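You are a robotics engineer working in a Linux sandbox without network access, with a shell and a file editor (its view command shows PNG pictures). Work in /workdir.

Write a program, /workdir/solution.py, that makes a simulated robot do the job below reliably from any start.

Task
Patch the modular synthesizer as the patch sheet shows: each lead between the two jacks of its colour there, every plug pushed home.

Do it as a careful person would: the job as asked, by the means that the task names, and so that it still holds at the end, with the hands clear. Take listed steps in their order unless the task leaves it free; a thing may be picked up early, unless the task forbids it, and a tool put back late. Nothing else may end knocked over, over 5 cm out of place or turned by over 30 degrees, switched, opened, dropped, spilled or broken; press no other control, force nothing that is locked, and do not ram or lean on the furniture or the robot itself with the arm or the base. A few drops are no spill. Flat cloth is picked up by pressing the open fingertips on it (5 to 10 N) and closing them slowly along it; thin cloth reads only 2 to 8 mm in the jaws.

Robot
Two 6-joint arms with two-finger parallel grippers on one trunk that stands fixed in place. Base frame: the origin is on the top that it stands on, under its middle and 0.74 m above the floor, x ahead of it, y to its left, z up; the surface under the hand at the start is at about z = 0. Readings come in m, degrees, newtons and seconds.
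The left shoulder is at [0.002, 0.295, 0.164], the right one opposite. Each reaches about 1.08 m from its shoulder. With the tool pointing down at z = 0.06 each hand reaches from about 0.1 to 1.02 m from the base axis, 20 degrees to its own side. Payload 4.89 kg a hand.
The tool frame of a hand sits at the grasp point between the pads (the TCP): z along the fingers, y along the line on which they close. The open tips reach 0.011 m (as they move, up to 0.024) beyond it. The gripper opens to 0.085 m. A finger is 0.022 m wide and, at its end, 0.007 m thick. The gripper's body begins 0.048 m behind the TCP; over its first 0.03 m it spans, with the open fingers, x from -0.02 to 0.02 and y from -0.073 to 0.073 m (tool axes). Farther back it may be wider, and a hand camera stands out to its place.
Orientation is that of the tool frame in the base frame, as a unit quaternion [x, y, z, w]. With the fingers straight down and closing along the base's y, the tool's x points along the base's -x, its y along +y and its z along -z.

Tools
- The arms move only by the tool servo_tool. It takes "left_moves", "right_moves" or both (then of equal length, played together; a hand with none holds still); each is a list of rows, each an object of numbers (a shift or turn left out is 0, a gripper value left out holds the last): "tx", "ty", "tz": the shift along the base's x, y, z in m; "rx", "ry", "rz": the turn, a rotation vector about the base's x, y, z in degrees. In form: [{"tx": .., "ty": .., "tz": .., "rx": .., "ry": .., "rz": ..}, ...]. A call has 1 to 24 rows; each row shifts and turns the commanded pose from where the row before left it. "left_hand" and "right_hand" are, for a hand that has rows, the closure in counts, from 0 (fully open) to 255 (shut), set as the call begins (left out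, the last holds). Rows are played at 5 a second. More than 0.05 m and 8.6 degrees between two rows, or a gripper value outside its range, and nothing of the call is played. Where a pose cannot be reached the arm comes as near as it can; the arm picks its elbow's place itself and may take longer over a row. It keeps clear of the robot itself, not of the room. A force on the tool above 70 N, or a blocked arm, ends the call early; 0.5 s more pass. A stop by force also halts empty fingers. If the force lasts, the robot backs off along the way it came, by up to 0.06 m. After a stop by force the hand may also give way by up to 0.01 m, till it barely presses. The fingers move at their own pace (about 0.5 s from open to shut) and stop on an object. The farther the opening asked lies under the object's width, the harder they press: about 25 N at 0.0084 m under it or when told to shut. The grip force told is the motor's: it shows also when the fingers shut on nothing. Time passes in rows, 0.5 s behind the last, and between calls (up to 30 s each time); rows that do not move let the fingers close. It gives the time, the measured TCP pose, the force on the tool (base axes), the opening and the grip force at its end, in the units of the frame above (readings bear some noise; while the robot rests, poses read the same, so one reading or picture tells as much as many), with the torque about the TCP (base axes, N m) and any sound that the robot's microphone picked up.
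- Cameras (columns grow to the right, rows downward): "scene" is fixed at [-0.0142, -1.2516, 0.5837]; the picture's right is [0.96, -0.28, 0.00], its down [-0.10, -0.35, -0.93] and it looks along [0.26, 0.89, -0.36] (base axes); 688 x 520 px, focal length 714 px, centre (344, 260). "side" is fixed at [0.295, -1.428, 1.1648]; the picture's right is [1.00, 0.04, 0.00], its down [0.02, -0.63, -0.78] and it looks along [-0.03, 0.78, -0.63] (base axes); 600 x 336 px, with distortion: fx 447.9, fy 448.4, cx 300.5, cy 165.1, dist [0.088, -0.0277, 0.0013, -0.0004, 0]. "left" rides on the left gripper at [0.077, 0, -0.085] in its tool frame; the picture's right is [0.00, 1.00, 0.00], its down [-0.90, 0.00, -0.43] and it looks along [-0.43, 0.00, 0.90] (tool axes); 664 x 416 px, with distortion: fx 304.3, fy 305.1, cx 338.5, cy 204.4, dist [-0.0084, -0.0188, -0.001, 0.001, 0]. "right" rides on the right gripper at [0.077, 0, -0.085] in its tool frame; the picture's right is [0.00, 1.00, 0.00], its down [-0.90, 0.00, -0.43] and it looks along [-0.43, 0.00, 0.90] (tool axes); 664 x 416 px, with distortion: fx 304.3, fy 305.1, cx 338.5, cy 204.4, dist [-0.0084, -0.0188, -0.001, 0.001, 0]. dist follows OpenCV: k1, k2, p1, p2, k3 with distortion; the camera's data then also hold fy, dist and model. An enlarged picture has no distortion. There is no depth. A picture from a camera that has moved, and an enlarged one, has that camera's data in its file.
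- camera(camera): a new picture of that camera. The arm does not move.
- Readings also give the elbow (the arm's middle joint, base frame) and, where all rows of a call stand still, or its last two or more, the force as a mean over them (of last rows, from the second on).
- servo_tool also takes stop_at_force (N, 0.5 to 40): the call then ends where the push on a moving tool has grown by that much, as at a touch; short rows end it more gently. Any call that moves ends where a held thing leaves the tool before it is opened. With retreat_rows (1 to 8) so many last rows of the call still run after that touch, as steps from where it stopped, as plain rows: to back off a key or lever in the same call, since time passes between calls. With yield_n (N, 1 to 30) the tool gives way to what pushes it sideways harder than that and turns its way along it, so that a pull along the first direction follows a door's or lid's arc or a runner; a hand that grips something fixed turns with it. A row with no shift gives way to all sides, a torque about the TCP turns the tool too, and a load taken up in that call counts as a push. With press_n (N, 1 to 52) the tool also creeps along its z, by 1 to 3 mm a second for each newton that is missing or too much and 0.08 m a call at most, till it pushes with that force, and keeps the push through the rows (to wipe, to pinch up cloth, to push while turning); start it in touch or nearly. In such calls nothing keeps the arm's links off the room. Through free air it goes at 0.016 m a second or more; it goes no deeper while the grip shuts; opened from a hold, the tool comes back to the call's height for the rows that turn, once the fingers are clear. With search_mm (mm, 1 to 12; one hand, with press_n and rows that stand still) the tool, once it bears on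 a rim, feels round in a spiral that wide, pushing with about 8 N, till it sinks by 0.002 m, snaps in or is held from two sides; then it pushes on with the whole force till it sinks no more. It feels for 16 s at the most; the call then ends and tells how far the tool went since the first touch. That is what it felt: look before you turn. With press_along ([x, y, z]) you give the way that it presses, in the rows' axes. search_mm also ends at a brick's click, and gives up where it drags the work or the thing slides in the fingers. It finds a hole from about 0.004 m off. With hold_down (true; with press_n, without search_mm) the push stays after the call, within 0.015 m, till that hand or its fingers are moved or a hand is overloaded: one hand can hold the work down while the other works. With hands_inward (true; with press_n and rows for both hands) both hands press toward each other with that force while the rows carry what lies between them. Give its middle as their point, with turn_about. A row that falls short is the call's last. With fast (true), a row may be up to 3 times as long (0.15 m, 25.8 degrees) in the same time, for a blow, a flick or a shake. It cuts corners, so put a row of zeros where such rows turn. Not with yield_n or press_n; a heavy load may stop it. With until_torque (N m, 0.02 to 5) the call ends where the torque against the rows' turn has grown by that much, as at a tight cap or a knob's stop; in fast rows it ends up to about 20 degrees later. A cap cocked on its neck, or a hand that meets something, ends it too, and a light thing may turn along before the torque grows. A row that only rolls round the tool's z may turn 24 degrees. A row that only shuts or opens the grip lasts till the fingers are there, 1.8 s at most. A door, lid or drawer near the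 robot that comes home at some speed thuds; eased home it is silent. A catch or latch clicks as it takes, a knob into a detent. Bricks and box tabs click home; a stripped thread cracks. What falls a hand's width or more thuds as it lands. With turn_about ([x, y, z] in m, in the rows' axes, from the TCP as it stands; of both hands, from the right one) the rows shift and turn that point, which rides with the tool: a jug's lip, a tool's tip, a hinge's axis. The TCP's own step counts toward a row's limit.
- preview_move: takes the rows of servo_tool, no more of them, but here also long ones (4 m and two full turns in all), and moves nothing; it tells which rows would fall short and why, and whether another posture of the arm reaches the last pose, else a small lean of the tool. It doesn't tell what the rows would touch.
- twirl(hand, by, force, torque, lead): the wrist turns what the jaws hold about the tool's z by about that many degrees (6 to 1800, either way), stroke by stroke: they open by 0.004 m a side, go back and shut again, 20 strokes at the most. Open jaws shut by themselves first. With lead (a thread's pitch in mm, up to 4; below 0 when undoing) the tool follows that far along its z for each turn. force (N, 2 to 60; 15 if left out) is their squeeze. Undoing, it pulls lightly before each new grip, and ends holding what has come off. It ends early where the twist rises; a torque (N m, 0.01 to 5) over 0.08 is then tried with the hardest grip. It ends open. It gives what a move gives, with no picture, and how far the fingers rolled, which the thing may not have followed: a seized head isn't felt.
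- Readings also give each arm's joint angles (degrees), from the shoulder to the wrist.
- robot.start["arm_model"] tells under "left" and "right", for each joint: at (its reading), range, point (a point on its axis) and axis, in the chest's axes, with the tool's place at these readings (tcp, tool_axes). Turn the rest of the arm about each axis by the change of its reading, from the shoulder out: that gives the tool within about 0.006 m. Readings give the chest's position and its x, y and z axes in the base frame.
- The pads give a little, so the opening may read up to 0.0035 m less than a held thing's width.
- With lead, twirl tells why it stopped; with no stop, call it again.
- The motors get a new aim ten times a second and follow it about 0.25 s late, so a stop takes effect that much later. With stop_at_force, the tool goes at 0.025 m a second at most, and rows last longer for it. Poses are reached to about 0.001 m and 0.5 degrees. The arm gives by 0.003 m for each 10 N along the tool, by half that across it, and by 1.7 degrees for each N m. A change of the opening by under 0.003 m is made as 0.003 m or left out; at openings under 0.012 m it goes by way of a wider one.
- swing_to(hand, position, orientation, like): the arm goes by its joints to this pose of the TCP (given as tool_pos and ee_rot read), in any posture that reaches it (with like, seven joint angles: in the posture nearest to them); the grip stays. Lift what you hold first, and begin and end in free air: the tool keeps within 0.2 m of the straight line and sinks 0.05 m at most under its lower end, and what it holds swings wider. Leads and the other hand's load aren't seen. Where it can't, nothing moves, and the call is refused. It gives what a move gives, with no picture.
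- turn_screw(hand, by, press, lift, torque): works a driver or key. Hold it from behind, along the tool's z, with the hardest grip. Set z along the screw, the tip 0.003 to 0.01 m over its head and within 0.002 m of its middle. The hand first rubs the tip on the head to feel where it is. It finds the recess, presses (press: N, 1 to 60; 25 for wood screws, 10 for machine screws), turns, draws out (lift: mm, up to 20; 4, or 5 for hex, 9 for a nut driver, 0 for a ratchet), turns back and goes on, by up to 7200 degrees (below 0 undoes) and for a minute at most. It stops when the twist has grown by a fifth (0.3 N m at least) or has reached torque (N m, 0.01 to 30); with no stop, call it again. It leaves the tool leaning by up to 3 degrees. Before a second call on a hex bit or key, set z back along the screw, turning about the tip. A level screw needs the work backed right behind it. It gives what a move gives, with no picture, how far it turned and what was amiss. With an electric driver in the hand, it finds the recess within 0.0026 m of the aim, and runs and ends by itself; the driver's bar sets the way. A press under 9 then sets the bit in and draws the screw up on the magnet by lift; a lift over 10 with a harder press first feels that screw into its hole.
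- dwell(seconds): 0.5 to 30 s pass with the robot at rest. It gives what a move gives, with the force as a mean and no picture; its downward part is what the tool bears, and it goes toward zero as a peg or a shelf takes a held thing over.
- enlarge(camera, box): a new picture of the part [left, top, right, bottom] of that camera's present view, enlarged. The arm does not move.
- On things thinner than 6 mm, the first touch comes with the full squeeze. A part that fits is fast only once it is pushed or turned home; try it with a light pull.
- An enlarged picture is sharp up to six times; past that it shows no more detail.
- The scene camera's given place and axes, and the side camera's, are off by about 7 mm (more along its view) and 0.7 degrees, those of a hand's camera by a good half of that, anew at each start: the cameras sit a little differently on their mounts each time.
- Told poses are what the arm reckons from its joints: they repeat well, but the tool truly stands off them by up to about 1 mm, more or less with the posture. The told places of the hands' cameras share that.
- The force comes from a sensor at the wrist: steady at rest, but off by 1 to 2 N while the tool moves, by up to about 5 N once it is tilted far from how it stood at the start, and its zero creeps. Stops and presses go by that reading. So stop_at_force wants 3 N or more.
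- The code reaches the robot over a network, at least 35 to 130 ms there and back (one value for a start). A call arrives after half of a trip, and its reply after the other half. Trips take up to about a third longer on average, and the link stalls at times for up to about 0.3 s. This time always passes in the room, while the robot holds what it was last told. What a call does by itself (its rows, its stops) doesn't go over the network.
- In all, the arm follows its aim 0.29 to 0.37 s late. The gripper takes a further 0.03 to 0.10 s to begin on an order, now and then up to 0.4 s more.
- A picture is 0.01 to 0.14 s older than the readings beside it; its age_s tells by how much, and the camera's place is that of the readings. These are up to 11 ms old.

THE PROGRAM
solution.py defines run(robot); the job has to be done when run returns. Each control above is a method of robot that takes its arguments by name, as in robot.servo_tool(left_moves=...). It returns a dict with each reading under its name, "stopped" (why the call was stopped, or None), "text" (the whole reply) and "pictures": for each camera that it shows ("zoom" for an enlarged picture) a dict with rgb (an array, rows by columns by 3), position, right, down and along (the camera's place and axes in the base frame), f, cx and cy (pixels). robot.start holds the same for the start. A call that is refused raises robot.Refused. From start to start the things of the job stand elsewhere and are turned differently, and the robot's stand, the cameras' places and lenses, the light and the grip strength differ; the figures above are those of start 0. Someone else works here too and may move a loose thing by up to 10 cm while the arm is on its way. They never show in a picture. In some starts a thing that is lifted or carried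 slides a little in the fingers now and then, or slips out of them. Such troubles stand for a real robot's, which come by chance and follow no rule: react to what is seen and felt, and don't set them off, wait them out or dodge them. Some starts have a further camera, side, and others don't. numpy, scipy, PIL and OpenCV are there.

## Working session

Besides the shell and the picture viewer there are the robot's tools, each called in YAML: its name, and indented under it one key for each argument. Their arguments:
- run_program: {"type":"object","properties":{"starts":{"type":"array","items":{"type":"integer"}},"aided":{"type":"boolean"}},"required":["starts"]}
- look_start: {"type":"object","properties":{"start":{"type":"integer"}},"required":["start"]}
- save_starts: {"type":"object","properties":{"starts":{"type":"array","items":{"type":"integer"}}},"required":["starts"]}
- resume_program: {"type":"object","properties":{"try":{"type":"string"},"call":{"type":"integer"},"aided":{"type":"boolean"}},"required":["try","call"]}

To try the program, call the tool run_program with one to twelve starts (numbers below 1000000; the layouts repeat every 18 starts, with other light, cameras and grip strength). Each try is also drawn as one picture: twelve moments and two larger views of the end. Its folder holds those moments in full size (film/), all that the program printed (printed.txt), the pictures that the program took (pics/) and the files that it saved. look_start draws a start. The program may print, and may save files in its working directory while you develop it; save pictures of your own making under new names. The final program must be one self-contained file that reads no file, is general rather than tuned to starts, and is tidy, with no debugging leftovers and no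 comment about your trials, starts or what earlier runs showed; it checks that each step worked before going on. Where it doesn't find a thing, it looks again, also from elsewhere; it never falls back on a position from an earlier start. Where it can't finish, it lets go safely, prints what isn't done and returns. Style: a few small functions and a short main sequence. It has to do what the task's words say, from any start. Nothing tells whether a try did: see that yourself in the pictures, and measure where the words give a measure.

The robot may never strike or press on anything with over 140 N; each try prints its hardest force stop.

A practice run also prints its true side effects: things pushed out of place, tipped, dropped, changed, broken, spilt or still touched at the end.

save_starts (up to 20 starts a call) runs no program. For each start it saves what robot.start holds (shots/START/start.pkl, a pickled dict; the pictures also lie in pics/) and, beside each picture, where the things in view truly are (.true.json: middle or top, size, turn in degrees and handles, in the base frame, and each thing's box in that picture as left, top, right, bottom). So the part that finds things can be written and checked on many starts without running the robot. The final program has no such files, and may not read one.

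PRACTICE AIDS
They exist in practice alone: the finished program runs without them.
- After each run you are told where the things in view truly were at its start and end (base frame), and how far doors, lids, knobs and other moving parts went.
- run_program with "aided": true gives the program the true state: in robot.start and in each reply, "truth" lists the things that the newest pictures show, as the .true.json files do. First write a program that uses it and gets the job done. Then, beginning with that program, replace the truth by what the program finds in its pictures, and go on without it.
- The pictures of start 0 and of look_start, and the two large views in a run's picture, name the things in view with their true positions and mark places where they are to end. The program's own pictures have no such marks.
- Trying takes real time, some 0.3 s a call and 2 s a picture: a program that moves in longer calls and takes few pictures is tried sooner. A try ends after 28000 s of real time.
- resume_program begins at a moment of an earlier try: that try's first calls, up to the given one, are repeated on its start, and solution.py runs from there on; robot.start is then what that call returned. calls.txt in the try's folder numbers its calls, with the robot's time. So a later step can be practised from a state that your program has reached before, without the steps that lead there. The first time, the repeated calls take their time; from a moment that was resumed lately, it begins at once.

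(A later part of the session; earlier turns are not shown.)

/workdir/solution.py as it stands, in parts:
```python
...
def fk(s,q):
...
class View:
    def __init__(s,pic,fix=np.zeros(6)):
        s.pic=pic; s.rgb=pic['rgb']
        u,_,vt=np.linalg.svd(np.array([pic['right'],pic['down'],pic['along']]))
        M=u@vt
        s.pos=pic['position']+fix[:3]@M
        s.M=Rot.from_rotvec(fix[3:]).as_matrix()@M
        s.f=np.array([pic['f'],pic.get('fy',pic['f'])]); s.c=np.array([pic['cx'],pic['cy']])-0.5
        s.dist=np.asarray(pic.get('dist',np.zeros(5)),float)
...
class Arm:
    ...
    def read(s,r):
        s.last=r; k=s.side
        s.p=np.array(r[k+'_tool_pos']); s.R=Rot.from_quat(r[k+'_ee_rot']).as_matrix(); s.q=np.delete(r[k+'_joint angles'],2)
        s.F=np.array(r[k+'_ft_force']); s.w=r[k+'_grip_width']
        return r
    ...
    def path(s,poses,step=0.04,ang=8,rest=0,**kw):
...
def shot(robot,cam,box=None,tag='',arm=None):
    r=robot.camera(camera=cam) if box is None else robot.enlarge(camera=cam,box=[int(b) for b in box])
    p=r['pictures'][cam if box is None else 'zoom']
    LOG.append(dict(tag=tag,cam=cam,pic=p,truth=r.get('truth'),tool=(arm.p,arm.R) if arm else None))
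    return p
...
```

```bash
cd /workdir; mkdir -p src; cat > src/10_head.py <<'E'
"""Patch the modular synthesizer as its patch sheet shows.

The hand cameras find the panel, are calibrated on its jacks, and read the sheet.
A plug is taken from the desk with the hand slanted, so that it can be turned pin down.
While the first plug of a lead goes to its jack, the second is laid out on the desk.
"""
import functools
import itertools

import cv2
import numpy as np
from scipy.optimize import least_squares
from scipy.spatial.transform import Rotation

UP = np.array([0.0, 0.0, 1.0])

# The panel, from its middle: u to the right, v to the back. Jacks 0-9 are the front row.
PANEL_HEIGHT = 0.05
PANEL_HALF = np.array([0.162, 0.066])
COLUMNS = (np.arange(10) - 4.5) * 0.03
JACKS = np.array([(u, v) for v in (-0.0416, -0.005) for u in COLUMNS])
KNOBS = np.array([(u, 0.0375) for u in COLUMNS])
RING = 0.0052

# The sheet: its lean, the scale of its drawing and the height of the drawing's middle.
SHEET_LEAN, SHEET_SCALE, SHEET_HEIGHT = np.radians(30), 1.31, 0.1635

# A plug, along its axis from the front face of its barrel.
PIN, BARREL, SLEEVE, RADIUS = 0.014, 0.026, 0.036, 0.0055

# The hand, in the tool frame.
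PAD_TIP, PAD_HALF = 0.0238, 0.011
EYE = np.array([0.077, 0.0, -0.085])
SIGHT = np.array([-0.204, 0.0, 0.979])
JOINT_RANGE = np.array([[-150, 150], [-60, 100], [10, 160], [-60, 267], [20, 160], [-171, 171]])
PARKED = np.array([0.0, -30.0, 95.0, 65.0, 90.0, 0.0])


class Trouble(Exception):
    """A step did not work."""


# ---------------------------------------------------------------- geometry

def unit(v):
    v = np.asarray(v, float)
    return v / np.maximum(np.linalg.norm(v, axis=-1, keepdims=True), 1e-12)


def cross(a, b):
    return np.array([a[1] * b[2] - a[2] * b[1], a[2] * b[0] - a[0] * b[2], a[0] * b[1] - a[1] * b[0]])


def length(v):
    return float(np.linalg.norm(v))


def angle(a, b):
    return float(np.degrees(np.arccos(np.clip(unit(a) @ unit(b), -1, 1))))


def level(radians):
    return np.array([np.cos(radians), np.sin(radians), 0.0])


def turn(axis, degrees):
    return Rotation.from_rotvec(unit(axis) * np.radians(degrees)).as_matrix()


def frame(z, y):
    """Axes, as columns, with the given z and with y as near to the given one as can be."""
    z = unit(z)
    y = unit(y - z * (z @ y))
    return np.column_stack([cross(y, z), y, z])


def between(start, end, count):
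    """Poses evenly spaced after one pose, up to and with another."""
    spin = Rotation.from_matrix(end[1] @ start[1].T).as_rotvec()
    return [(start[0] + (end[0] - start[0]) * t, Rotation.from_rotvec(spin * t).as_matrix() @ start[1])
            for t in np.arange(1, count + 1) / count]


def span(start, end):
    """Distance and angle from one pose to another."""
    cosine = (np.trace(end[1] @ start[1].T) - 1) / 2
    return length(end[0] - start[0]), float(np.degrees(np.arccos(np.clip(cosine, -1, 1))))


def rod_gaps(points, rods):
    """Distances from points (rows) to the surfaces of rods (columns), each two ends and a radius."""
    start, along = rods[:, :3], rods[:, 3:6] - rods[:, :3]
    offset = points[:, None] - start
    share = np.clip((offset * along).sum(2) / np.maximum((along * along).sum(1), 1e-12), 0, 1)
    return np.linalg.norm(offset - share[..., None] * along, axis=2) - rods[:, 6]


class Plane:
    """A rectangle's middle with its right and up directions."""

    def __init__(self, middle, right, up):
        self.middle, self.right, self.up = np.asarray(middle, float), right, up

    def at(self, uv):
        uv = np.asarray(uv, float)
        return self.middle + uv[..., :1] * self.right + uv[..., 1:2] * self.up

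    def grid(self, width, height, step):
        u, v = (np.arange(-round(size / step / 2), round(size / step / 2) + 1) * step
                for size in (width, height))
        return self.at(np.stack(np.meshgrid(u, v), -1))

    def moved(self, middle):
        return Plane(middle, self.right, self.up)


def panel_plane(middle, heading):
    return Plane(middle, level(heading - np.pi / 2), level(heading))


def sheet_plane(middle, heading):
    up = UP * np.cos(SHEET_LEAN) + level(heading) * np.sin(SHEET_LEAN)
    return Plane(middle, SHEET_SCALE * level(heading - np.pi / 2), SHEET_SCALE * up)


# ---------------------------------------------------------------- the arms' shape

def forward(side, joints):
    """The tool's pose and the arm's links as rods; side is 1 for the left arm, -1 for the right."""
    pan, lift, bend, nod, tip, roll = np.radians(joints)
    ahead = level(-side * pan)
    inward = -side * cross(UP, ahead)
    shoulder = np.array([0.06, 0.42 * side, 0.164])
    elbow = shoulder + 0.425 * (ahead * np.sin(lift) + UP * np.cos(lift))
    wrist = elbow + 0.392 * (ahead * np.sin(lift + bend) + UP * np.cos(lift + bend))
    pitch = lift + bend - nod
    link = ahead * np.cos(pitch) - UP * np.sin(pitch)
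    z = -(UP * np.cos(pitch) + ahead * np.sin(pitch)) * np.sin(tip) + inward * np.cos(tip)
    x = -link * np.cos(roll) + cross(z, link) * np.sin(side * roll)
    hub = wrist + 0.134 * inward + 0.1 * link
    rods = np.array([[*a, *b, r] for a, b, r in (
        (shoulder - 0.164 * UP, shoulder, 0.075),
        (shoulder, shoulder + 0.145 * inward, 0.068),
        (shoulder + 0.138 * inward, elbow + 0.138 * inward, 0.056),
        (elbow + 0.145 * inward, elbow, 0.066),
        (elbow, wrist, 0.045),
        (wrist - 0.015 * inward, wrist + 0.134 * inward, 0.046),
        (hub - 0.125 * link, hub, 0.046),
        (hub - 0.025 * z, hub + 0.115 * z, 0.043))])
    return (hub + 0.242 * z, np.column_stack([x, cross(z, x), z])), rods


def inverse(side, pose):
    """The joints for a tool pose with the elbow up, or None."""
    place, axes = pose
    z = axes[:, 2]
    hub = place - 0.242 * z - [0.06, 0.42 * side, 0.164]
    radius = np.hypot(hub[0], hub[1])
    if radius < 0.17:
        return None
    heading = np.arctan2(hub[1], hub[0]) + side * np.arcsin(0.134 / radius)
    ahead = level(heading)
    pitch = (np.arctan2(-z @ ahead, -z[2]) + np.pi) % (2 * np.pi) - np.pi
    link = ahead * np.cos(pitch) - UP * np.sin(pitch)
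    out, high = (hub - 0.1 * link) @ ahead, hub[2] - 0.1 * link[2]
    cosine = (out ** 2 + high ** 2 - 0.425 ** 2 - 0.392 ** 2) / (2 * 0.425 * 0.392)
    if abs(cosine) > 1:
        return None
    bend = np.arccos(cosine)
    lift = np.arctan2(out, high) - np.arctan2(0.392 * np.sin(bend), 0.425 + 0.392 * cosine)
    tip = np.arccos(np.clip(-side * z @ cross(UP, ahead), -1, 1))
    roll = side * np.arctan2(axes[:, 0] @ cross(z, link), -axes[:, 0] @ link)
    joints = np.degrees([-side * heading, lift, bend, lift + bend - pitch, tip, roll])
    return joints if np.all((JOINT_RANGE[:, 0] < joints) & (joints < JOINT_RANGE[:, 1])) else None


@functools.lru_cache(maxsize=None)
def finger_points(opening):
    """Points on the two fingertips, in the tool frame."""
    across = np.linspace(-PAD_HALF, PAD_HALF, 5)
    layers = ((0.0, PAD_TIP), (0.0075, PAD_TIP), (0.0135, 0.018))
    return np.array([(x, side * (opening / 2 + y), z) for y, end in layers for x in across
                     for z in np.linspace(-0.012, end, 7) for side in (-1, 1)])


@functools.lru_cache(maxsize=None)
def hand_balls(opening):
    """Balls that hold the hand behind its fingertips, camera included, in the tool frame."""
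    half = opening / 2
    balls = [(0.082, 0, -0.101, 0.023), (0.052, 0, -0.118, 0.012), (0, 0, -0.125, 0.043)]
    for side in (-1, 1):
        balls += [(0, side * (half + 0.011), -0.022, 0.017), (0, side * (half + 0.025), -0.030, 0.017),
                  (0, side * (half + 0.008), -0.045, 0.020), (0, side * (half + 0.037), -0.048, 0.018),
                  (0, side * (half + 0.048), -0.067, 0.018), (0, side * 0.02, -0.080, 0.029)]
        balls += [(-0.046, side * 0.008, z, 0.013) for z in (-0.095, -0.115)]
    return np.array(balls)


def link_balls(rods):
    share = np.linspace(0, 1, 7)[:, None, None]
    centres = rods[:, :3] * (1 - share) + rods[:, 3:6] * share
    return np.column_stack([centres.reshape(-1, 3), np.tile(rods[:, 6], 7)])


# ---------------------------------------------------------------- the room

def solid(*faces):
    """A convex body from its faces, each an outward normal and a point."""
    return np.array([[*unit(normal), unit(normal) @ np.asarray(point, float)] for normal, point in faces])


def block(plane, low, high, top):
    """The upright block over a rectangle of a level plane."""
    return solid((-plane.right, plane.at(low)), (-plane.up, plane.at(low)),
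                 (plane.right, plane.at(high)), (plane.up, plane.at(high)), (UP, top * UP))


def solid_gap(points, radii, solids):
    return min(((points @ body[:, :3].T - body[:, 3]).max(1) - radii).min() for body in solids)


class Room:
    """What the arms have to keep clear of, and what has been plugged in so far."""

    MAST = np.array([[0, 0, 0, 0, 0, 0.07, 0.05], [-0.08, 0, 0.09, 0.03, 0, 0.09, 0.035],
                     [0, 0, 0.1, -0.2, 0, 0.8, 0.025]])

    def __init__(self):
        self.panel = self.sheet = None
        self.plugged = {}
        self.build()

    def jack(self, number):
        return self.panel.at(JACKS[number])

    def build(self):
        """hard stops everything, clutter all but the fingertips; cords may lie within soft."""
        x, y = np.eye(3)[:2]
        self.hard = [solid((UP, -0.001 * UP)), solid((-y, 0.57 * y)), solid((x, -0.36 * x))]
        self.clutter = [solid((UP, 0.008 * UP))]
        self.soft = [solid((UP, 0.03 * UP))]
        self.rods = self.MAST
        panel = self.panel
        if panel is None:
            self.soft.append(solid((UP, 0.27 * UP)))
            return
        top = panel.middle[2]
        self.hard += [block(panel, -PANEL_HALF + (0, 0.002), PANEL_HALF - (0, 0.002), top - 0.001),
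                      solid((-panel.up, panel.at((0, 0.34)))),
                      block(panel, (0.6, -0.1), (2, 1), 0.3)]
        self.hard += [block(panel, (u - 0.007, -0.068), (u + 0.007, 0.068), top + 0.005)
                      for u in (-0.156, 0.156)]
        self.clutter.append(block(panel, (0.4, -0.12), (2, 1), 0.024))
        self.soft.append(block(panel, -PANEL_HALF - (0, 0.04), PANEL_HALF, top + 0.06))
        self.hard.append(self.sheet_stand())
        knobs = [[*p, *(p + 0.011 * UP), 0.012] for p in panel.at(KNOBS)]
        self.rods = np.vstack([self.MAST, knobs])

    def sheet_stand(self):
        sheet = self.sheet
        if sheet is None:
            return block(self.panel, (-0.45, 0.09), (0.45, 1), 0.28)
        front = unit(cross(sheet.right, sheet.up))
        return solid((front, sheet.middle + 0.008 * front), (UP, 0.275 * UP),
                     (sheet.right, sheet.at((0.166, 0))), (-sheet.right, sheet.at((-0.166, 0))))

    def plug_rods(self, but=None):
        places = [self.jack(number) for number in self.plugged if number != but]
        return np.array([[*p, *(p + high * UP), radius] for p in places
                         for high, radius in ((BARREL - 0.002, 0.007), (SLEEVE, 0.0045))]).reshape(-1, 7)

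E
cat > src/20_view.py <<'E'

# ---------------------------------------------------------------- pictures

class View:
    """A picture with its camera; mount is the camera's shift and turn from where it is told to be."""

    def __init__(self, picture, mount):
        self.picture, self.rgb = picture, picture["rgb"]
        left, _, right = np.linalg.svd([picture["right"], picture["down"], picture["along"]])
        self.told = left @ right
        self.focal = np.array([picture["f"], picture.get("fy", picture["f"])])
        self.centre = np.array([picture["cx"], picture["cy"]]) - 0.5
        self.lens = np.asarray(picture.get("dist", np.zeros(5)), float)
        self.set_mount(mount)

    def set_mount(self, mount):
        self.eye = self.picture["position"] + mount[:3] @ self.told
        self.axes = Rotation.from_rotvec(mount[3:]).as_matrix() @ self.told

    def depth(self, points):
        return (points - self.eye) @ self.axes[2]

    def scale(self, points):
        """Pixels to the metre at these points."""
        return self.focal[0] / np.maximum(self.depth(points), 1e-3)

    def project(self, points):
        local = (points - self.eye) @ self.axes.T
        x, y = (np.clip(local[..., k] / np.maximum(local[..., 2], 1e-3), -2, 2) for k in (0, 1))
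        k1, k2, p1, p2, k3 = self.lens
        square = np.minimum(x * x + y * y, 2)
        gain = 1 + square * (k1 + square * (k2 + square * k3))
        bent = [x * gain + 2 * p1 * x * y + p2 * (square + 2 * x * x),
                y * gain + p1 * (square + 2 * y * y) + 2 * p2 * x * y]
        return np.stack(bent, -1) * self.focal + self.centre

    def shows(self, points):
        pixels = self.project(points)
        return np.all((pixels > 1) & (pixels < np.array(self.rgb.shape[1::-1]) - 2), axis=-1)

    def sample(self, points, image):
        return pick(image, self.project(points))

    @functools.cached_property
    def grey(self):
        return self.rgb.astype(np.float32).mean(2)


def pick(image, pixels):
    """An image's values at the given pixels, zero outside it."""
    flat = pixels.reshape(-1, 2).astype(np.float32)
    padded = np.vstack([flat, np.zeros((-len(flat) % 256, 2), np.float32)]).reshape(-1, 256, 2)
    values = cv2.remap(image, padded, None, cv2.INTER_LINEAR)
    return values.reshape(-1, *image.shape[2:])[:len(flat)].reshape(pixels.shape[:-1] + image.shape[2:])


@functools.lru_cache(maxsize=None)
def panel_pattern(step):
    """The panel's print in shades of grey: dark strips, knobs and jacks."""
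    uv = Plane(np.zeros(3), *np.eye(3)[:2]).grid(0.3, 0.124, step / 2)[..., :2]
    pattern = np.full(uv.shape[:2], 0.7, np.float32)
    pattern[(np.abs((uv[..., 0] + 0.03) % 0.06 - 0.03) < 0.0278) & (np.abs(uv[..., 1] + 0.0376) < 0.0154)] = 0.28
    for centres, radius, shade in ((KNOBS, 0.008, 0.22), (JACKS, RING, 0.48)):
        for centre in centres:
            pattern[np.linalg.norm(uv - centre, axis=2) < radius] = shade
    return cv2.GaussianBlur(pattern, (0, 0), 1.2)[::2, ::2].copy()


def match_panel(view, planes, width, height, step):
    """How well the panel's print is seen at best in any of the planes, and that plane set on it."""
    pattern = panel_pattern(step)
    best = (-1.0, None)
    for plane in planes:
        grid = plane.grid(width, height, step)
        flat = view.sample(grid, cv2.GaussianBlur(view.grey, (0, 0), 0.4 * step * view.scale(plane.middle)))
        _, score, _, (column, row) = cv2.minMaxLoc(cv2.matchTemplate(flat, pattern, cv2.TM_CCOEFF_NORMED))
        if score > best[0]:
            best = score, plane.moved(grid[row + pattern.shape[0] // 2, column + pattern.shape[1] // 2])
    return best


def heading_of(plane):
    return np.arctan2(plane.right[1], plane.right[0]) + np.pi / 2


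def find_panel(view):
    planes = [panel_plane((0.33, 0, PANEL_HEIGHT), heading) for heading in np.radians(np.arange(-40, 41, 2))]
    score, rough = match_panel(view, planes, 0.9, 0.6, 0.002)
    planes = [panel_plane(rough.middle, heading_of(rough) + change) for change in np.radians(np.arange(-2, 2, 0.5))]
    return match_panel(view, planes, 0.32, 0.14, 0.001) if score > 0.4 else (score, None)


def find_sheet(view, panel):
    score, sheet = 0, sheet_plane(panel.at((0, 0.23)) + (SHEET_HEIGHT - PANEL_HEIGHT) * UP, heading_of(panel))
    for reach, degrees, width, step in ((0.1, 20, 0.7, 0.003), (0.02, 4, 0.36, 0.002), (0.004, 1, 0.33, 0.001)):
        middle, heading = sheet.middle * (1, 1, 0) + SHEET_HEIGHT * UP, heading_of(sheet)
        planes = [sheet_plane(middle + level(heading) * reach * a, heading + np.radians(degrees) * b)
                  for a, b in itertools.product(np.linspace(-1, 1, 11), np.linspace(-1, 1, 9))]
        score, sheet = match_panel(view, planes, width, width - 0.18, step)
    return score, sheet


def find_rings(view, panel, reach=0.0045):
    """The numbers of the jacks whose rings are seen near their places, and the rings' pixels."""
    step = 0.0002
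    offsets = Plane(np.zeros(3), *np.eye(3)[:2]).grid(0.0128, 0.0128, step)[..., :2]
    rim = np.exp(-0.5 * ((np.linalg.norm(offsets, axis=2) - RING) / 0.0004) ** 2).astype(np.float32)
    outward = (unit(offsets) * rim[..., None]).astype(np.float32)
    numbers, pixels = [], []
    for number, place in enumerate(panel.at(JACKS)):
        grid = panel.moved(place).grid(0.0128 + 2 * reach, 0.0128 + 2 * reach, step)
        if not view.shows(grid[::len(grid) - 1, ::len(grid) - 1]).all():
            continue
        flat = cv2.GaussianBlur(view.sample(grid, view.grey), (0, 0), 1.5)
        slope = np.stack(np.gradient(flat)[::-1], -1) * (1 if number >= 10 else -1)
        size = np.linalg.norm(slope, axis=2, keepdims=True)
        slope = (slope / np.sqrt(size + 1e-3)).astype(np.float32)
        fit = cv2.matchTemplate(slope, outward, cv2.TM_CCORR)
        total = cv2.matchTemplate(np.sqrt(size).astype(np.float32), rim, cv2.TM_CCORR)
        _, peak, _, (column, row) = cv2.minMaxLoc(fit)
        if peak > 0.8 * total[row, column] and 0 < min(row, column) and max(row, column) < len(fit) - 1:
            shift = [(a - c) / (2 * (a - 2 * b + c)) for a, b, c in
                     (fit[row, column - 1:column + 2], fit[row - 1:row + 2, column])]
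            uv = (np.array([column, row]) + shift - len(fit) // 2) * step
            numbers.append(number)
            pixels.append(view.project(panel.moved(place).at(uv)))
    return numbers, np.array(pixels)


def adjust(panel, sightings):
    """The panel's pose and both cameras' mounts that explain the sightings (side, view, rings) best."""
    def unpack(x):
        return panel_plane(x[:3], x[3]), {1: x[4:10], -1: x[10:16]}, x[16:].reshape(-1, 3)

    def misfit(x):
        plane, mounts, wobble = unpack(x)
        parts = [wobble.ravel() / 0.0004, [(x[2] - PANEL_HEIGHT) / 0.001]]
        parts += [mount / np.repeat([0.004, 0.008], 3) for mount in mounts.values()]
        for (side, view, (numbers, pixels)), shift in zip(sightings, wobble):
            view.set_mount(mounts[side])
            places = plane.at(JACKS[numbers]) + shift
            parts.append(((view.project(places) - pixels) / view.scale(places)[:, None]).ravel() / 0.0002)
        return np.concatenate(parts)

    start = np.r_[panel.middle, heading_of(panel), np.zeros(12 + 3 * len(sightings))]
    return unpack(least_squares(misfit, start, loss="soft_l1", f_scale=2.0, x_scale=0.001).x)[:2]

E
cat > src/40_arm.py <<'E'

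# ---------------------------------------------------------------- an arm

def counts(opening):
    return int(round(np.clip(253 - opening * 2850, 0, 255))) if opening > 0 else 255


class Arm:
    """One arm with its hand and camera."""

    def __init__(self, robot, side, room):
        self.robot, self.side, self.room = robot, side, room
        self.name = "left" if side > 0 else "right"
        self.mount = np.zeros(6)
        self.other = None
        self.heard = ""
        self.read(robot.start)

    def read(self, reply):
        self.pose = (np.array(reply[self.name + "_tool_pos"]),
                     Rotation.from_quat(reply[self.name + "_ee_rot"]).as_matrix())
        self.joints = np.delete(reply[self.name + "_joint angles"], 2)
        self.opening = reply[self.name + "_grip_width"]
        self.force = np.array(reply[self.name + "_ft_force"])
        self.heard += " ".join(line for line in reply["text"].splitlines() if line.startswith("heard"))
        rods = forward(self.side, self.joints)[1]
        self.rods = np.vstack([rods, [*(self.pose[0] - 0.1 * self.pose[1][:, 2]), *self.pose[0], 0.09]])
        return reply

    # --- what is free

    def gap(self, joints, opening, travelling=False, but=None):
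        """The least room, beyond the margins, between the arm in this posture and anything else."""
        room = self.room
        (place, axes), rods = forward(self.side, joints)
        tips = place + finger_points(opening) @ axes.T
        hand = hand_balls(opening)
        hand = np.column_stack([place + hand[:, :3] @ axes.T, hand[:, 3]])
        links = link_balls(rods[3:]) + (0, 0, 0, 0.012)
        balls = np.vstack([hand, links])
        fixed = np.vstack([room.rods, room.plug_rods(but)])
        robot = np.vstack([self.other.rods, room.MAST, rods[:2]])
        gaps = [solid_gap(tips, 0, room.hard + (room.soft if travelling else [])),
                solid_gap(balls[:, :3], balls[:, 3], room.hard + room.clutter + (room.soft if travelling else [])),
                rod_gaps(tips, fixed).min(), rod_gaps(tips[::7], robot).min() - 0.02,
                (rod_gaps(hand[:, :3], fixed).min(1) - hand[:, 3]).min(),
                (rod_gaps(balls[:, :3], robot).min(1) - balls[:, 3]).min() - 0.015,
                (rod_gaps(hand[:, :3], rods[2:5]).min(1) - hand[:, 3]).min() - 0.01,
                (rod_gaps(links[:, :3], rods[2:3]).min(1) - links[:, 3]).reshape(7, -1)[:, 3:].min()]
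        return min(gaps)

    def posture(self, pose, opening, travelling=False, but=None):
        """The joints for a pose that is in reach and free, or None."""
        joints = inverse(self.side, pose)
        margin = 0.008 if travelling else 0.0
        return joints if joints is not None and self.gap(joints, opening, travelling, but) > margin else None

    def can_follow(self, poses, opening, but=None):
        """Whether the arm gets from each of the poses to the next in a straight line."""
        last = inverse(self.side, poses[0])
        for start, end in zip(poses, poses[1:]):
            distance, degrees = span(start, end)
            for pose in between(start, end, int(max(distance / 0.015, degrees / 6)) + 1):
                joints = self.posture(pose, opening, but=but)
                if joints is None or last is None or np.abs(joints - last).max() > 40:
                    return False
                last = joints
        return True

    def route(self, goal, opening):
        """Postures that lead through free air to the goal, or None."""
        def steps(a, b):
            return np.linspace(a, b, int(np.abs(b - a).max() / 3) + 2)[1:]

        def free(a, b):
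            least = min(0.005, self.gap(a, opening, True) - 0.003)
            return all(self.gap(joints, opening, True) > least for joints in steps(a, b))

        def raised(joints, by):
            (place, axes), _ = forward(self.side, joints)
            higher = inverse(self.side, (place + by * UP, axes))
            return joints if higher is None else higher

        start = self.joints
        random = np.random.default_rng(0)
        ways = [[]] + [[raised(start, by), raised(goal, by)] for by in (0.05, 0.12, 0.2)]
        ways += [[raised(start, 0.05), via, raised(goal, 0.05)] for via in
                 np.clip(random.normal((start + goal + PARKED) / 3, 22, (80, 6)), *JOINT_RANGE.T)]
        for way in ways:
            legs = list(zip([start] + way, way + [goal]))
            if all(free(a, b) for a, b in legs):
                return [joints for a, b in legs for joints in steps(a, b)]
        return None

    # --- moving

    def servo(self, rows, opening=None, **options):
        moves = [dict(zip(("tx", "ty", "tz", "rx", "ry", "rz"), map(float, row))) for row in rows]
        options[self.name + "_moves"] = moves
        if opening is not None:
            options[self.name + "_hand"] = counts(opening)
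        return self.read(self.robot.servo_tool(**options))

    def follow(self, poses, step=0.03, degrees=8.0, rest=0, **options):
        """Goes through the poses; returns why it was stopped, or None."""
        rows, last = [], self.pose
        for pose in poses:
            distance, spin = span(last, pose)
            count = int(max(distance / step, spin / degrees)) + 1
            change = np.r_[pose[0] - last[0], Rotation.from_matrix(pose[1] @ last[1].T).as_rotvec(degrees=True)]
            rows += [change / count] * count
            last = pose
        rows += [np.zeros(6)] * rest
        for first in range(0, len(rows), 24):
            stopped = self.servo(rows[first:first + 24], **options)["stopped"]
            if stopped:
                return stopped
        return None

    def go(self, poses, **options):
        """Goes through the poses and checks that it got to the last."""
        stopped = self.follow(poses, **options)
        distance, degrees = span(self.pose, poses[-1])
        if stopped or distance > 0.02 or degrees > 4:
            raise Trouble(f"the {self.name} arm did not get there ({stopped or 'it fell short'})")

    def settle(self, pose):
        """Comes to rest exactly at a pose close by."""
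        for _ in range(3):
            self.follow([pose], step=0.01, degrees=3, rest=2)
            distance, degrees = span(self.pose, pose)
            if distance < 0.0006 and degrees < 0.5:
                break

    def shifted(self, by):
        return self.pose[0] + by, self.pose[1]

    def grip(self, opening):
        self.servo([np.zeros(6)] * 2, opening)

    def travel(self, goal, opening, rest=2):
        """Goes by the joints through free air to a posture."""
        if np.abs(goal - self.joints).max() < 0.5 and abs(self.opening - opening) < 0.004:
            return
        way = self.route(goal, max(opening, round(self.opening, 2)))
        if way is None:
            raise Trouble(f"the {self.name} arm finds no free way")
        poses = [forward(self.side, joints)[0] for joints in way]
        self.go(poses[(len(poses) - 1) % 2::2], step=0.048, degrees=8.4, rest=rest, opening=opening)

    def park(self):
        self.travel(PARKED, 0.0, rest=0)

    # --- looking

    def viewpoint(self, eye, target, heading=None):
        """The nearest free posture that sets the camera at eye with the target clear of the fingers."""
        postures = []
        for towards in [heading] if heading is not None else np.radians(np.arange(0, 360, 30)):
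            axes = frame(target - eye, level(towards + np.pi / 2)) @ frame(SIGHT, np.eye(3)[1]).T
            postures.append(self.posture((eye - axes @ EYE, axes), 0.0, travelling=True))
        postures = [joints for joints in postures if joints is not None]
        return min(postures, key=lambda joints: np.abs(joints - self.joints).max(), default=None)

    def view(self, around=None):
        """A new picture, enlarged on the given points if there are any."""
        if around is None:
            return View(self.robot.camera(camera=self.name)["pictures"][self.name], self.mount)
        place, axes = self.pose
        whole = self.robot.start["pictures"][self.name]
        size = np.array(whole["rgb"].shape[1::-1])
        along = axes @ unit([-0.43, 0, 0.9026])
        here = View({**whole, "position": place + axes @ EYE, "right": axes[:, 1],
                     "down": cross(along, axes[:, 1]), "along": along}, self.mount)
        pixels = here.project(np.reshape(around, (-1, 3)))
        half = size * np.clip((np.ptp(pixels, axis=0) / size).max(), 1 / 6, 1) / 2
        middle = np.clip((pixels.min(0) + pixels.max(0)) / 2, half, size - half)
        box = [int(round(edge)) for edge in np.r_[middle - half, middle + half]]
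        return View(self.robot.enlarge(camera=self.name, box=box)["pictures"]["zoom"], self.mount)

E
cat > src/50_survey.py <<'E'

# ---------------------------------------------------------------- the survey

def outline(plane, half):
    return plane.at(np.array([(-1, -1), (1, -1), (1, 1), (-1, 1)]) * half)


def take_over(arm):
    """Gets the other arm out of the way."""
    arm.other.park()


def look_from(arm, eye, target, around=None, heading=None):
    """A picture of the target from eye, or None if the camera cannot get there."""
    joints = arm.viewpoint(np.asarray(eye, float), np.asarray(target, float), heading)
    if joints is None:
        return None
    arm.travel(joints, 0.0)
    return arm.view(around)


def locate_panel(arms):
    for arm, (x, y) in itertools.product(arms, ((0.34, 0.0), (0.34, 0.12), (0.34, -0.12), (0.42, 0.0))):
        take_over(arm)
        view = look_from(arm, (x - 0.04, y, 0.48), (x - 0.04, y, 0), heading=0.0)
        score, panel = find_panel(view) if view else (0, None)
        if score > 0.6:
            return panel
    raise Trouble("the synthesizer is not in sight")


def locate_sheet(arms, panel):
    """The sheet's plane and a picture that shows its drawing."""
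    target = panel.at((0, 0.23)) + (SHEET_HEIGHT - PANEL_HEIGHT) * UP
    for arm, u in itertools.product(arms, (0.0, -0.1, 0.1)):
        take_over(arm)
        wide = sheet_plane(target, heading_of(panel))
        view = look_from(arm, panel.at((u, -0.06)) + 0.35 * UP, target, outline(wide, (0.28, 0.12)), heading_of(panel))
        score, sheet = find_sheet(view, panel) if view else (0, None)
        if score > 0.6:
            yield sheet, arm.view(outline(sheet, (0.165, 0.08)))


def calibrate(arms, room):
    """Looks at the jacks from several sides, and so finds the panel and the cameras' mounts exactly."""
    panel, sightings = room.panel, []
    target = panel.at((0, -0.022))
    for arm in arms:
        take_over(arm)
        seen = 0
        for u, v, high, heading in ((0, 0, 0.2, 0), (0.03, -0.03, 0.23, 75), (0.12, -0.08, 0.2, 35),
                                    (0, -0.13, 0.14, 0), (-0.12, -0.08, 0.2, -35), (-0.03, -0.03, 0.23, -75),
                                    (0.06, 0, 0.28, 40), (-0.06, 0, 0.28, -40), (0, -0.05, 0.3, 0)):
            eye = panel.at((u * arm.side, v)) + high * UP
            view = look_from(arm, eye, target, outline(panel.moved(target), (0.15, 0.035)),
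                             heading_of(panel) + np.radians(heading * arm.side)) if seen < 5 else None
            if view:
                seen_panel = match_panel(view, [panel], 0.33, 0.15, 0.001)[1]
                rings = find_rings(view, seen_panel)
                if len(rings[0]) >= 8:
                    sightings.append((arm.side, view, rings))
                    seen += 1
        if seen < 3:
            raise Trouble(f"the {arm.name} camera does not see the jacks")
    room.panel, mounts = adjust(panel, sightings)
    room.build()
    for arm in arms:
        arm.mount = mounts[arm.side]


def wake(robot):
    """The two arms, raised and drawn back."""
    room = Room()
    arms = [Arm(robot, side, room) for side in (1, -1)]
    arms[0].other, arms[1].other = arms[::-1]
    for arm in arms:
        place, axes = arm.pose
        above = np.r_[place[:2], max(place[2], 0.42)]
        arm.go([(above, axes), (np.r_[min(place[0], 0.42), above[1:]], axes)])
    return arms, room

E
cat > src/dev.py <<'E'

# ================= dev only
import pickle, time
np.set_printoptions(precision=4, suppress=True, linewidth=200)
LOG = []
def _wrap_view():
    plain = Arm.view
    def view(self, around=None):
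        import inspect
        v = plain(self, around)
        tag = '/'.join(f.function for f in inspect.stack(0)[1:4])
        ok, jpg = cv2.imencode('.png', v.rgb)
        LOG.append(dict(tag=tag, cam=self.name, pic={k: x for k, x in v.picture.items() if k != 'rgb'}, png=jpg, mount=self.mount.copy(), tool=self.pose, opening=self.opening))
        v.index = len(LOG) - 1
        return v
    Arm.view = view
_wrap_view()
STATE = {}
def dump():
    pickle.dump(dict(log=LOG, **STATE), open('log.pkl', 'wb'))
def plane_dict(p):
    return None if p is None else (p.middle, p.right, p.up)
E
cat > x/e4.py <<'E'
def run(robot):
    t=time.process_time()
    arms,room=wake(robot)
    try:
        room.panel=locate_panel(arms); room.build(); rough=room.panel
        room.sheet,view=next(locate_sheet(arms,room.panel)); room.build()
        calibrate(arms,room)
        STATE.update(panel=plane_dict(room.panel),sheet=plane_dict(room.sheet),mounts=[a.mount for a in arms])
        print('panel',room.panel.middle,np.degrees(heading_of(room.panel)),'rough',rough.middle,'sheet',room.sheet.middle,np.degrees(heading_of(room.sheet)))
        print('mounts',arms[0].mount,arms[1].mount)
        for arm,ts in ((arms[1],[(0.18,-0.2),(0.45,-0.25)]),(arms[0],[(0.2,0.18),(0.4,0.25)])):
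            take_over(arm)
            for x,y in ts:
                tg=np.array([x,y+room.panel.middle[1],0])
                look_from(arm,tg*[0.6,1,0]+[0.12,0,0.42],tg,outline(panel_plane(tg,0),(0.22,0.17)),0.0)
        look_from(arms[0],(0.36,0.3,0.55),(0.42,0.3,0),None,0.0)
        STATE['truth']=robot.camera(camera='scene').get('truth')
    finally:
        dump(); print('cpu',time.process_time()-t)
E
cat src/10_head.py src/20_view.py src/40_arm.py src/50_survey.py src/dev.py x/e4.py > solution.py
python3 - <<'E'
import sys; sys.path.insert(0,'/workdir')
from solution import *
for s in(1,-1):
    q=np.array([30,10,100,120,60,-130.]); print(inverse(s,forward(s,q)[0]), forward(s,q)[0][0])
sys.path.insert(0,'/workdir/x'); import lib
print(np.abs(lib.fk(-1,q)[1]-forward(-1,q)[0][1]).max(),np.abs(lib.fk(1,q)[1]-forward(1,q)[0][1]).max())
L=pickle.load(open('/workdir/runs/003_start0/log.pkl','rb'))
t=time.time(); v=View(L[0][2],np.zeros(6)); sc,p=find_panel(v); print(sc,p.middle,heading_of(p),time.time()-t)
for i in (1,3,5,9):
    v=View(L[i][2],np.zeros(6)); print(find_rings(v,p)[0])
d=pickle.load(open('/workdir/shots/0/start.pkl','rb'))
t=time.time(); sc,sh=find_sheet(View(d['pictures']['left'],np.zeros(6)),p); print(sc,sh.middle,np.degrees(heading_of(sh)),time.time()-t)
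class R: start=d
room=Room(); arms=[Arm(R,s,room) for s in (1,-1)]; arms[0].other,arms[1].other=arms[::-1]
t=time.time(); print([arms[0].gap(PARKED,0.0,True) for i in range(100)][0],time.time()-t)
room.panel=p; room.sheet=sh; room.build()
t=time.time(); print([arms[1].gap(PARKED,0.0,True) for i in range(100)][0],time.time()-t)
print(arms[0].viewpoint(np.array([0.3,0,0.48]),np.array([0.3,0,0]),0.0))
E
```

```text
[  30.   10.  100.  120.   60. -130.] [ 0.4322 -0.0894  0.2594]
[  30.   10.  100.  120.   60. -130.] [0.4322 0.0894 0.2594]
0.0 0.0
0.7930444478988647 [ 0.367 -0.1    0.05 ] 0.0 0.9875388145446777
[0, 1, 2, 3, 4, 5, 6, 7, 8, 9, 10, 11, 12, 13, 14, 15, 16, 17, 18, 19]
[0, 1, 2, 3, 4, 5, 6, 7, 8, 9, 10, 11, 12, 13, 14, 15, 16, 17, 18, 19]
[2, 3, 4, 5, 6, 7, 8, 9, 14, 15, 16, 17, 18, 19]
[1, 2, 3, 4, 5, 6, 7, 8, 9, 11, 12, 13, 14, 15, 16, 17, 18, 19]
-0.1088547557592392 [ 0.8122 -0.2757  0.1488] 10.000000000000002 1.2084574699401855
0.07199999999999997 0.04006242752075195
0.10607106605298067 0.06814384460449219
[36.172   5.4832 77.5535 73.4883 83.0848 35.5938]
```

```bash
cd /workdir && ls -la . src x tmp shots | head -120
```

```text
.:
total 72
drwxr-xr-x  9 agent agent  4096 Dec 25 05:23 .
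drwxr-xr-x 22 root  root   4096 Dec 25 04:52 ..
drwxr-xr-x  2 agent agent  4096 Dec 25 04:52 pics
drwxr-xr-x  8 agent agent  4096 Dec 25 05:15 runs
drwxr-xr-x 20 agent agent  4096 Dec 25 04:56 shots
-rw-r--r--  1 agent agent 32388 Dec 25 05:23 solution.py
drwxr-xr-x  2 agent agent  4096 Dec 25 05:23 src
drwxr-xr-x  3 agent agent  4096 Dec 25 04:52 start0
drwxr-xr-x  2 agent agent  4096 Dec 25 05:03 tmp
drwxr-xr-x  2 agent agent  4096 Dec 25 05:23 x

shots:
total 80
drwxr-xr-x 20 agent agent 4096 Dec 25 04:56 .
drwxr-xr-x  9 agent agent 4096 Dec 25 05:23 ..
drwxr-xr-x  3 agent agent 4096 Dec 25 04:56 0
drwxr-xr-x  3 agent agent 4096 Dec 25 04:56 1
drwxr-xr-x  3 agent agent 4096 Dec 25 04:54 10
drwxr-xr-x  3 agent agent 4096 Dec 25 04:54 11
drwxr-xr-x  3 agent agent 4096 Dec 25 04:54 12
drwxr-xr-x  3 agent agent 4096 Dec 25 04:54 13
drwxr-xr-x  3 agent agent 4096 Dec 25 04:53 14
drwxr-xr-x  3 agent agent 4096 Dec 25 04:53 15
drwxr-xr-x  3 agent agent 4096 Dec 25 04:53 16
drwxr-xr-x  3 agent agent 4096 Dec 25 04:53 17
drwxr-xr-x  3 agent agent 4096 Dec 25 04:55 2
drwxr-xr-x  3 agent agent 4096 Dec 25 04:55 3
drwxr-xr-x  3 agent agent 4096 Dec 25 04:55 4
drwxr-xr-x  3 agent agent 4096 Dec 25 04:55 5
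drwxr-xr-x  3 agent agent 4096 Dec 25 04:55 6
drwxr-xr-x  3 agent agent 4096 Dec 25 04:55 7
drwxr-xr-x  3 agent agent 4096 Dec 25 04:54 8
drwxr-xr-x  3 agent agent 4096 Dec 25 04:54 9

src:
total 48
drwxr-xr-x 2 agent agent  4096 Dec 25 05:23 .
drwxr-xr-x 9 agent agent  4096 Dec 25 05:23 ..
-rw-r--r-- 1 agent agent 11054 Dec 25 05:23 10_head.py
-rw-r--r-- 1 agent agent  7395 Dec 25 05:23 20_view.py
-rw-r--r-- 1 agent agent  8759 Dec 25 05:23 40_arm.py
-rw-r--r-- 1 agent agent  3319 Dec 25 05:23 50_survey.py
-rw-r--r-- 1 agent agent   784 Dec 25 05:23 dev.py

tmp:
total 9392
drwxr-xr-x 2 agent agent    4096 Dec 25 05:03 .
drwxr-xr-x 9 agent agent    4096 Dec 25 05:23 ..
-rw-r--r-- 1 agent agent 2359815 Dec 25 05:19 a.png
-rw-r--r-- 1 agent agent 1403527 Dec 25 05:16 b.png
-rw-r--r-- 1 agent agent    1912 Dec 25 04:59 base.py
-rw-r--r-- 1 agent agent 2961643 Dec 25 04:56 c.png
-rw-r--r-- 1 agent agent    1305 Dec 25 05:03 cam.py
-rw-r--r-- 1 agent agent 2856310 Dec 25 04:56 d.png
-rw-r--r-- 1 agent agent    1183 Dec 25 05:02 kin.py
-rw-r--r-- 1 agent agent     630 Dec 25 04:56 mont.py

x:
total 36
drwxr-xr-x 2 agent agent 4096 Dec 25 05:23 .
drwxr-xr-x 9 agent agent 4096 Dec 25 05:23 ..
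-rw-r--r-- 1 agent agent 2336 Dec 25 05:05 e1.py
-rw-r--r-- 1 agent agent  609 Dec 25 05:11 e2.py
-rw-r--r-- 1 agent agent 1570 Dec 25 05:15 e3.py
-rw-r--r-- 1 agent agent 1077 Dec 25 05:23 e4.py
-rw-r--r-- 1 agent agent 5569 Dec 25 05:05 lib.py
-rw-r--r-- 1 agent agent  747 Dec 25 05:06 show.py
```

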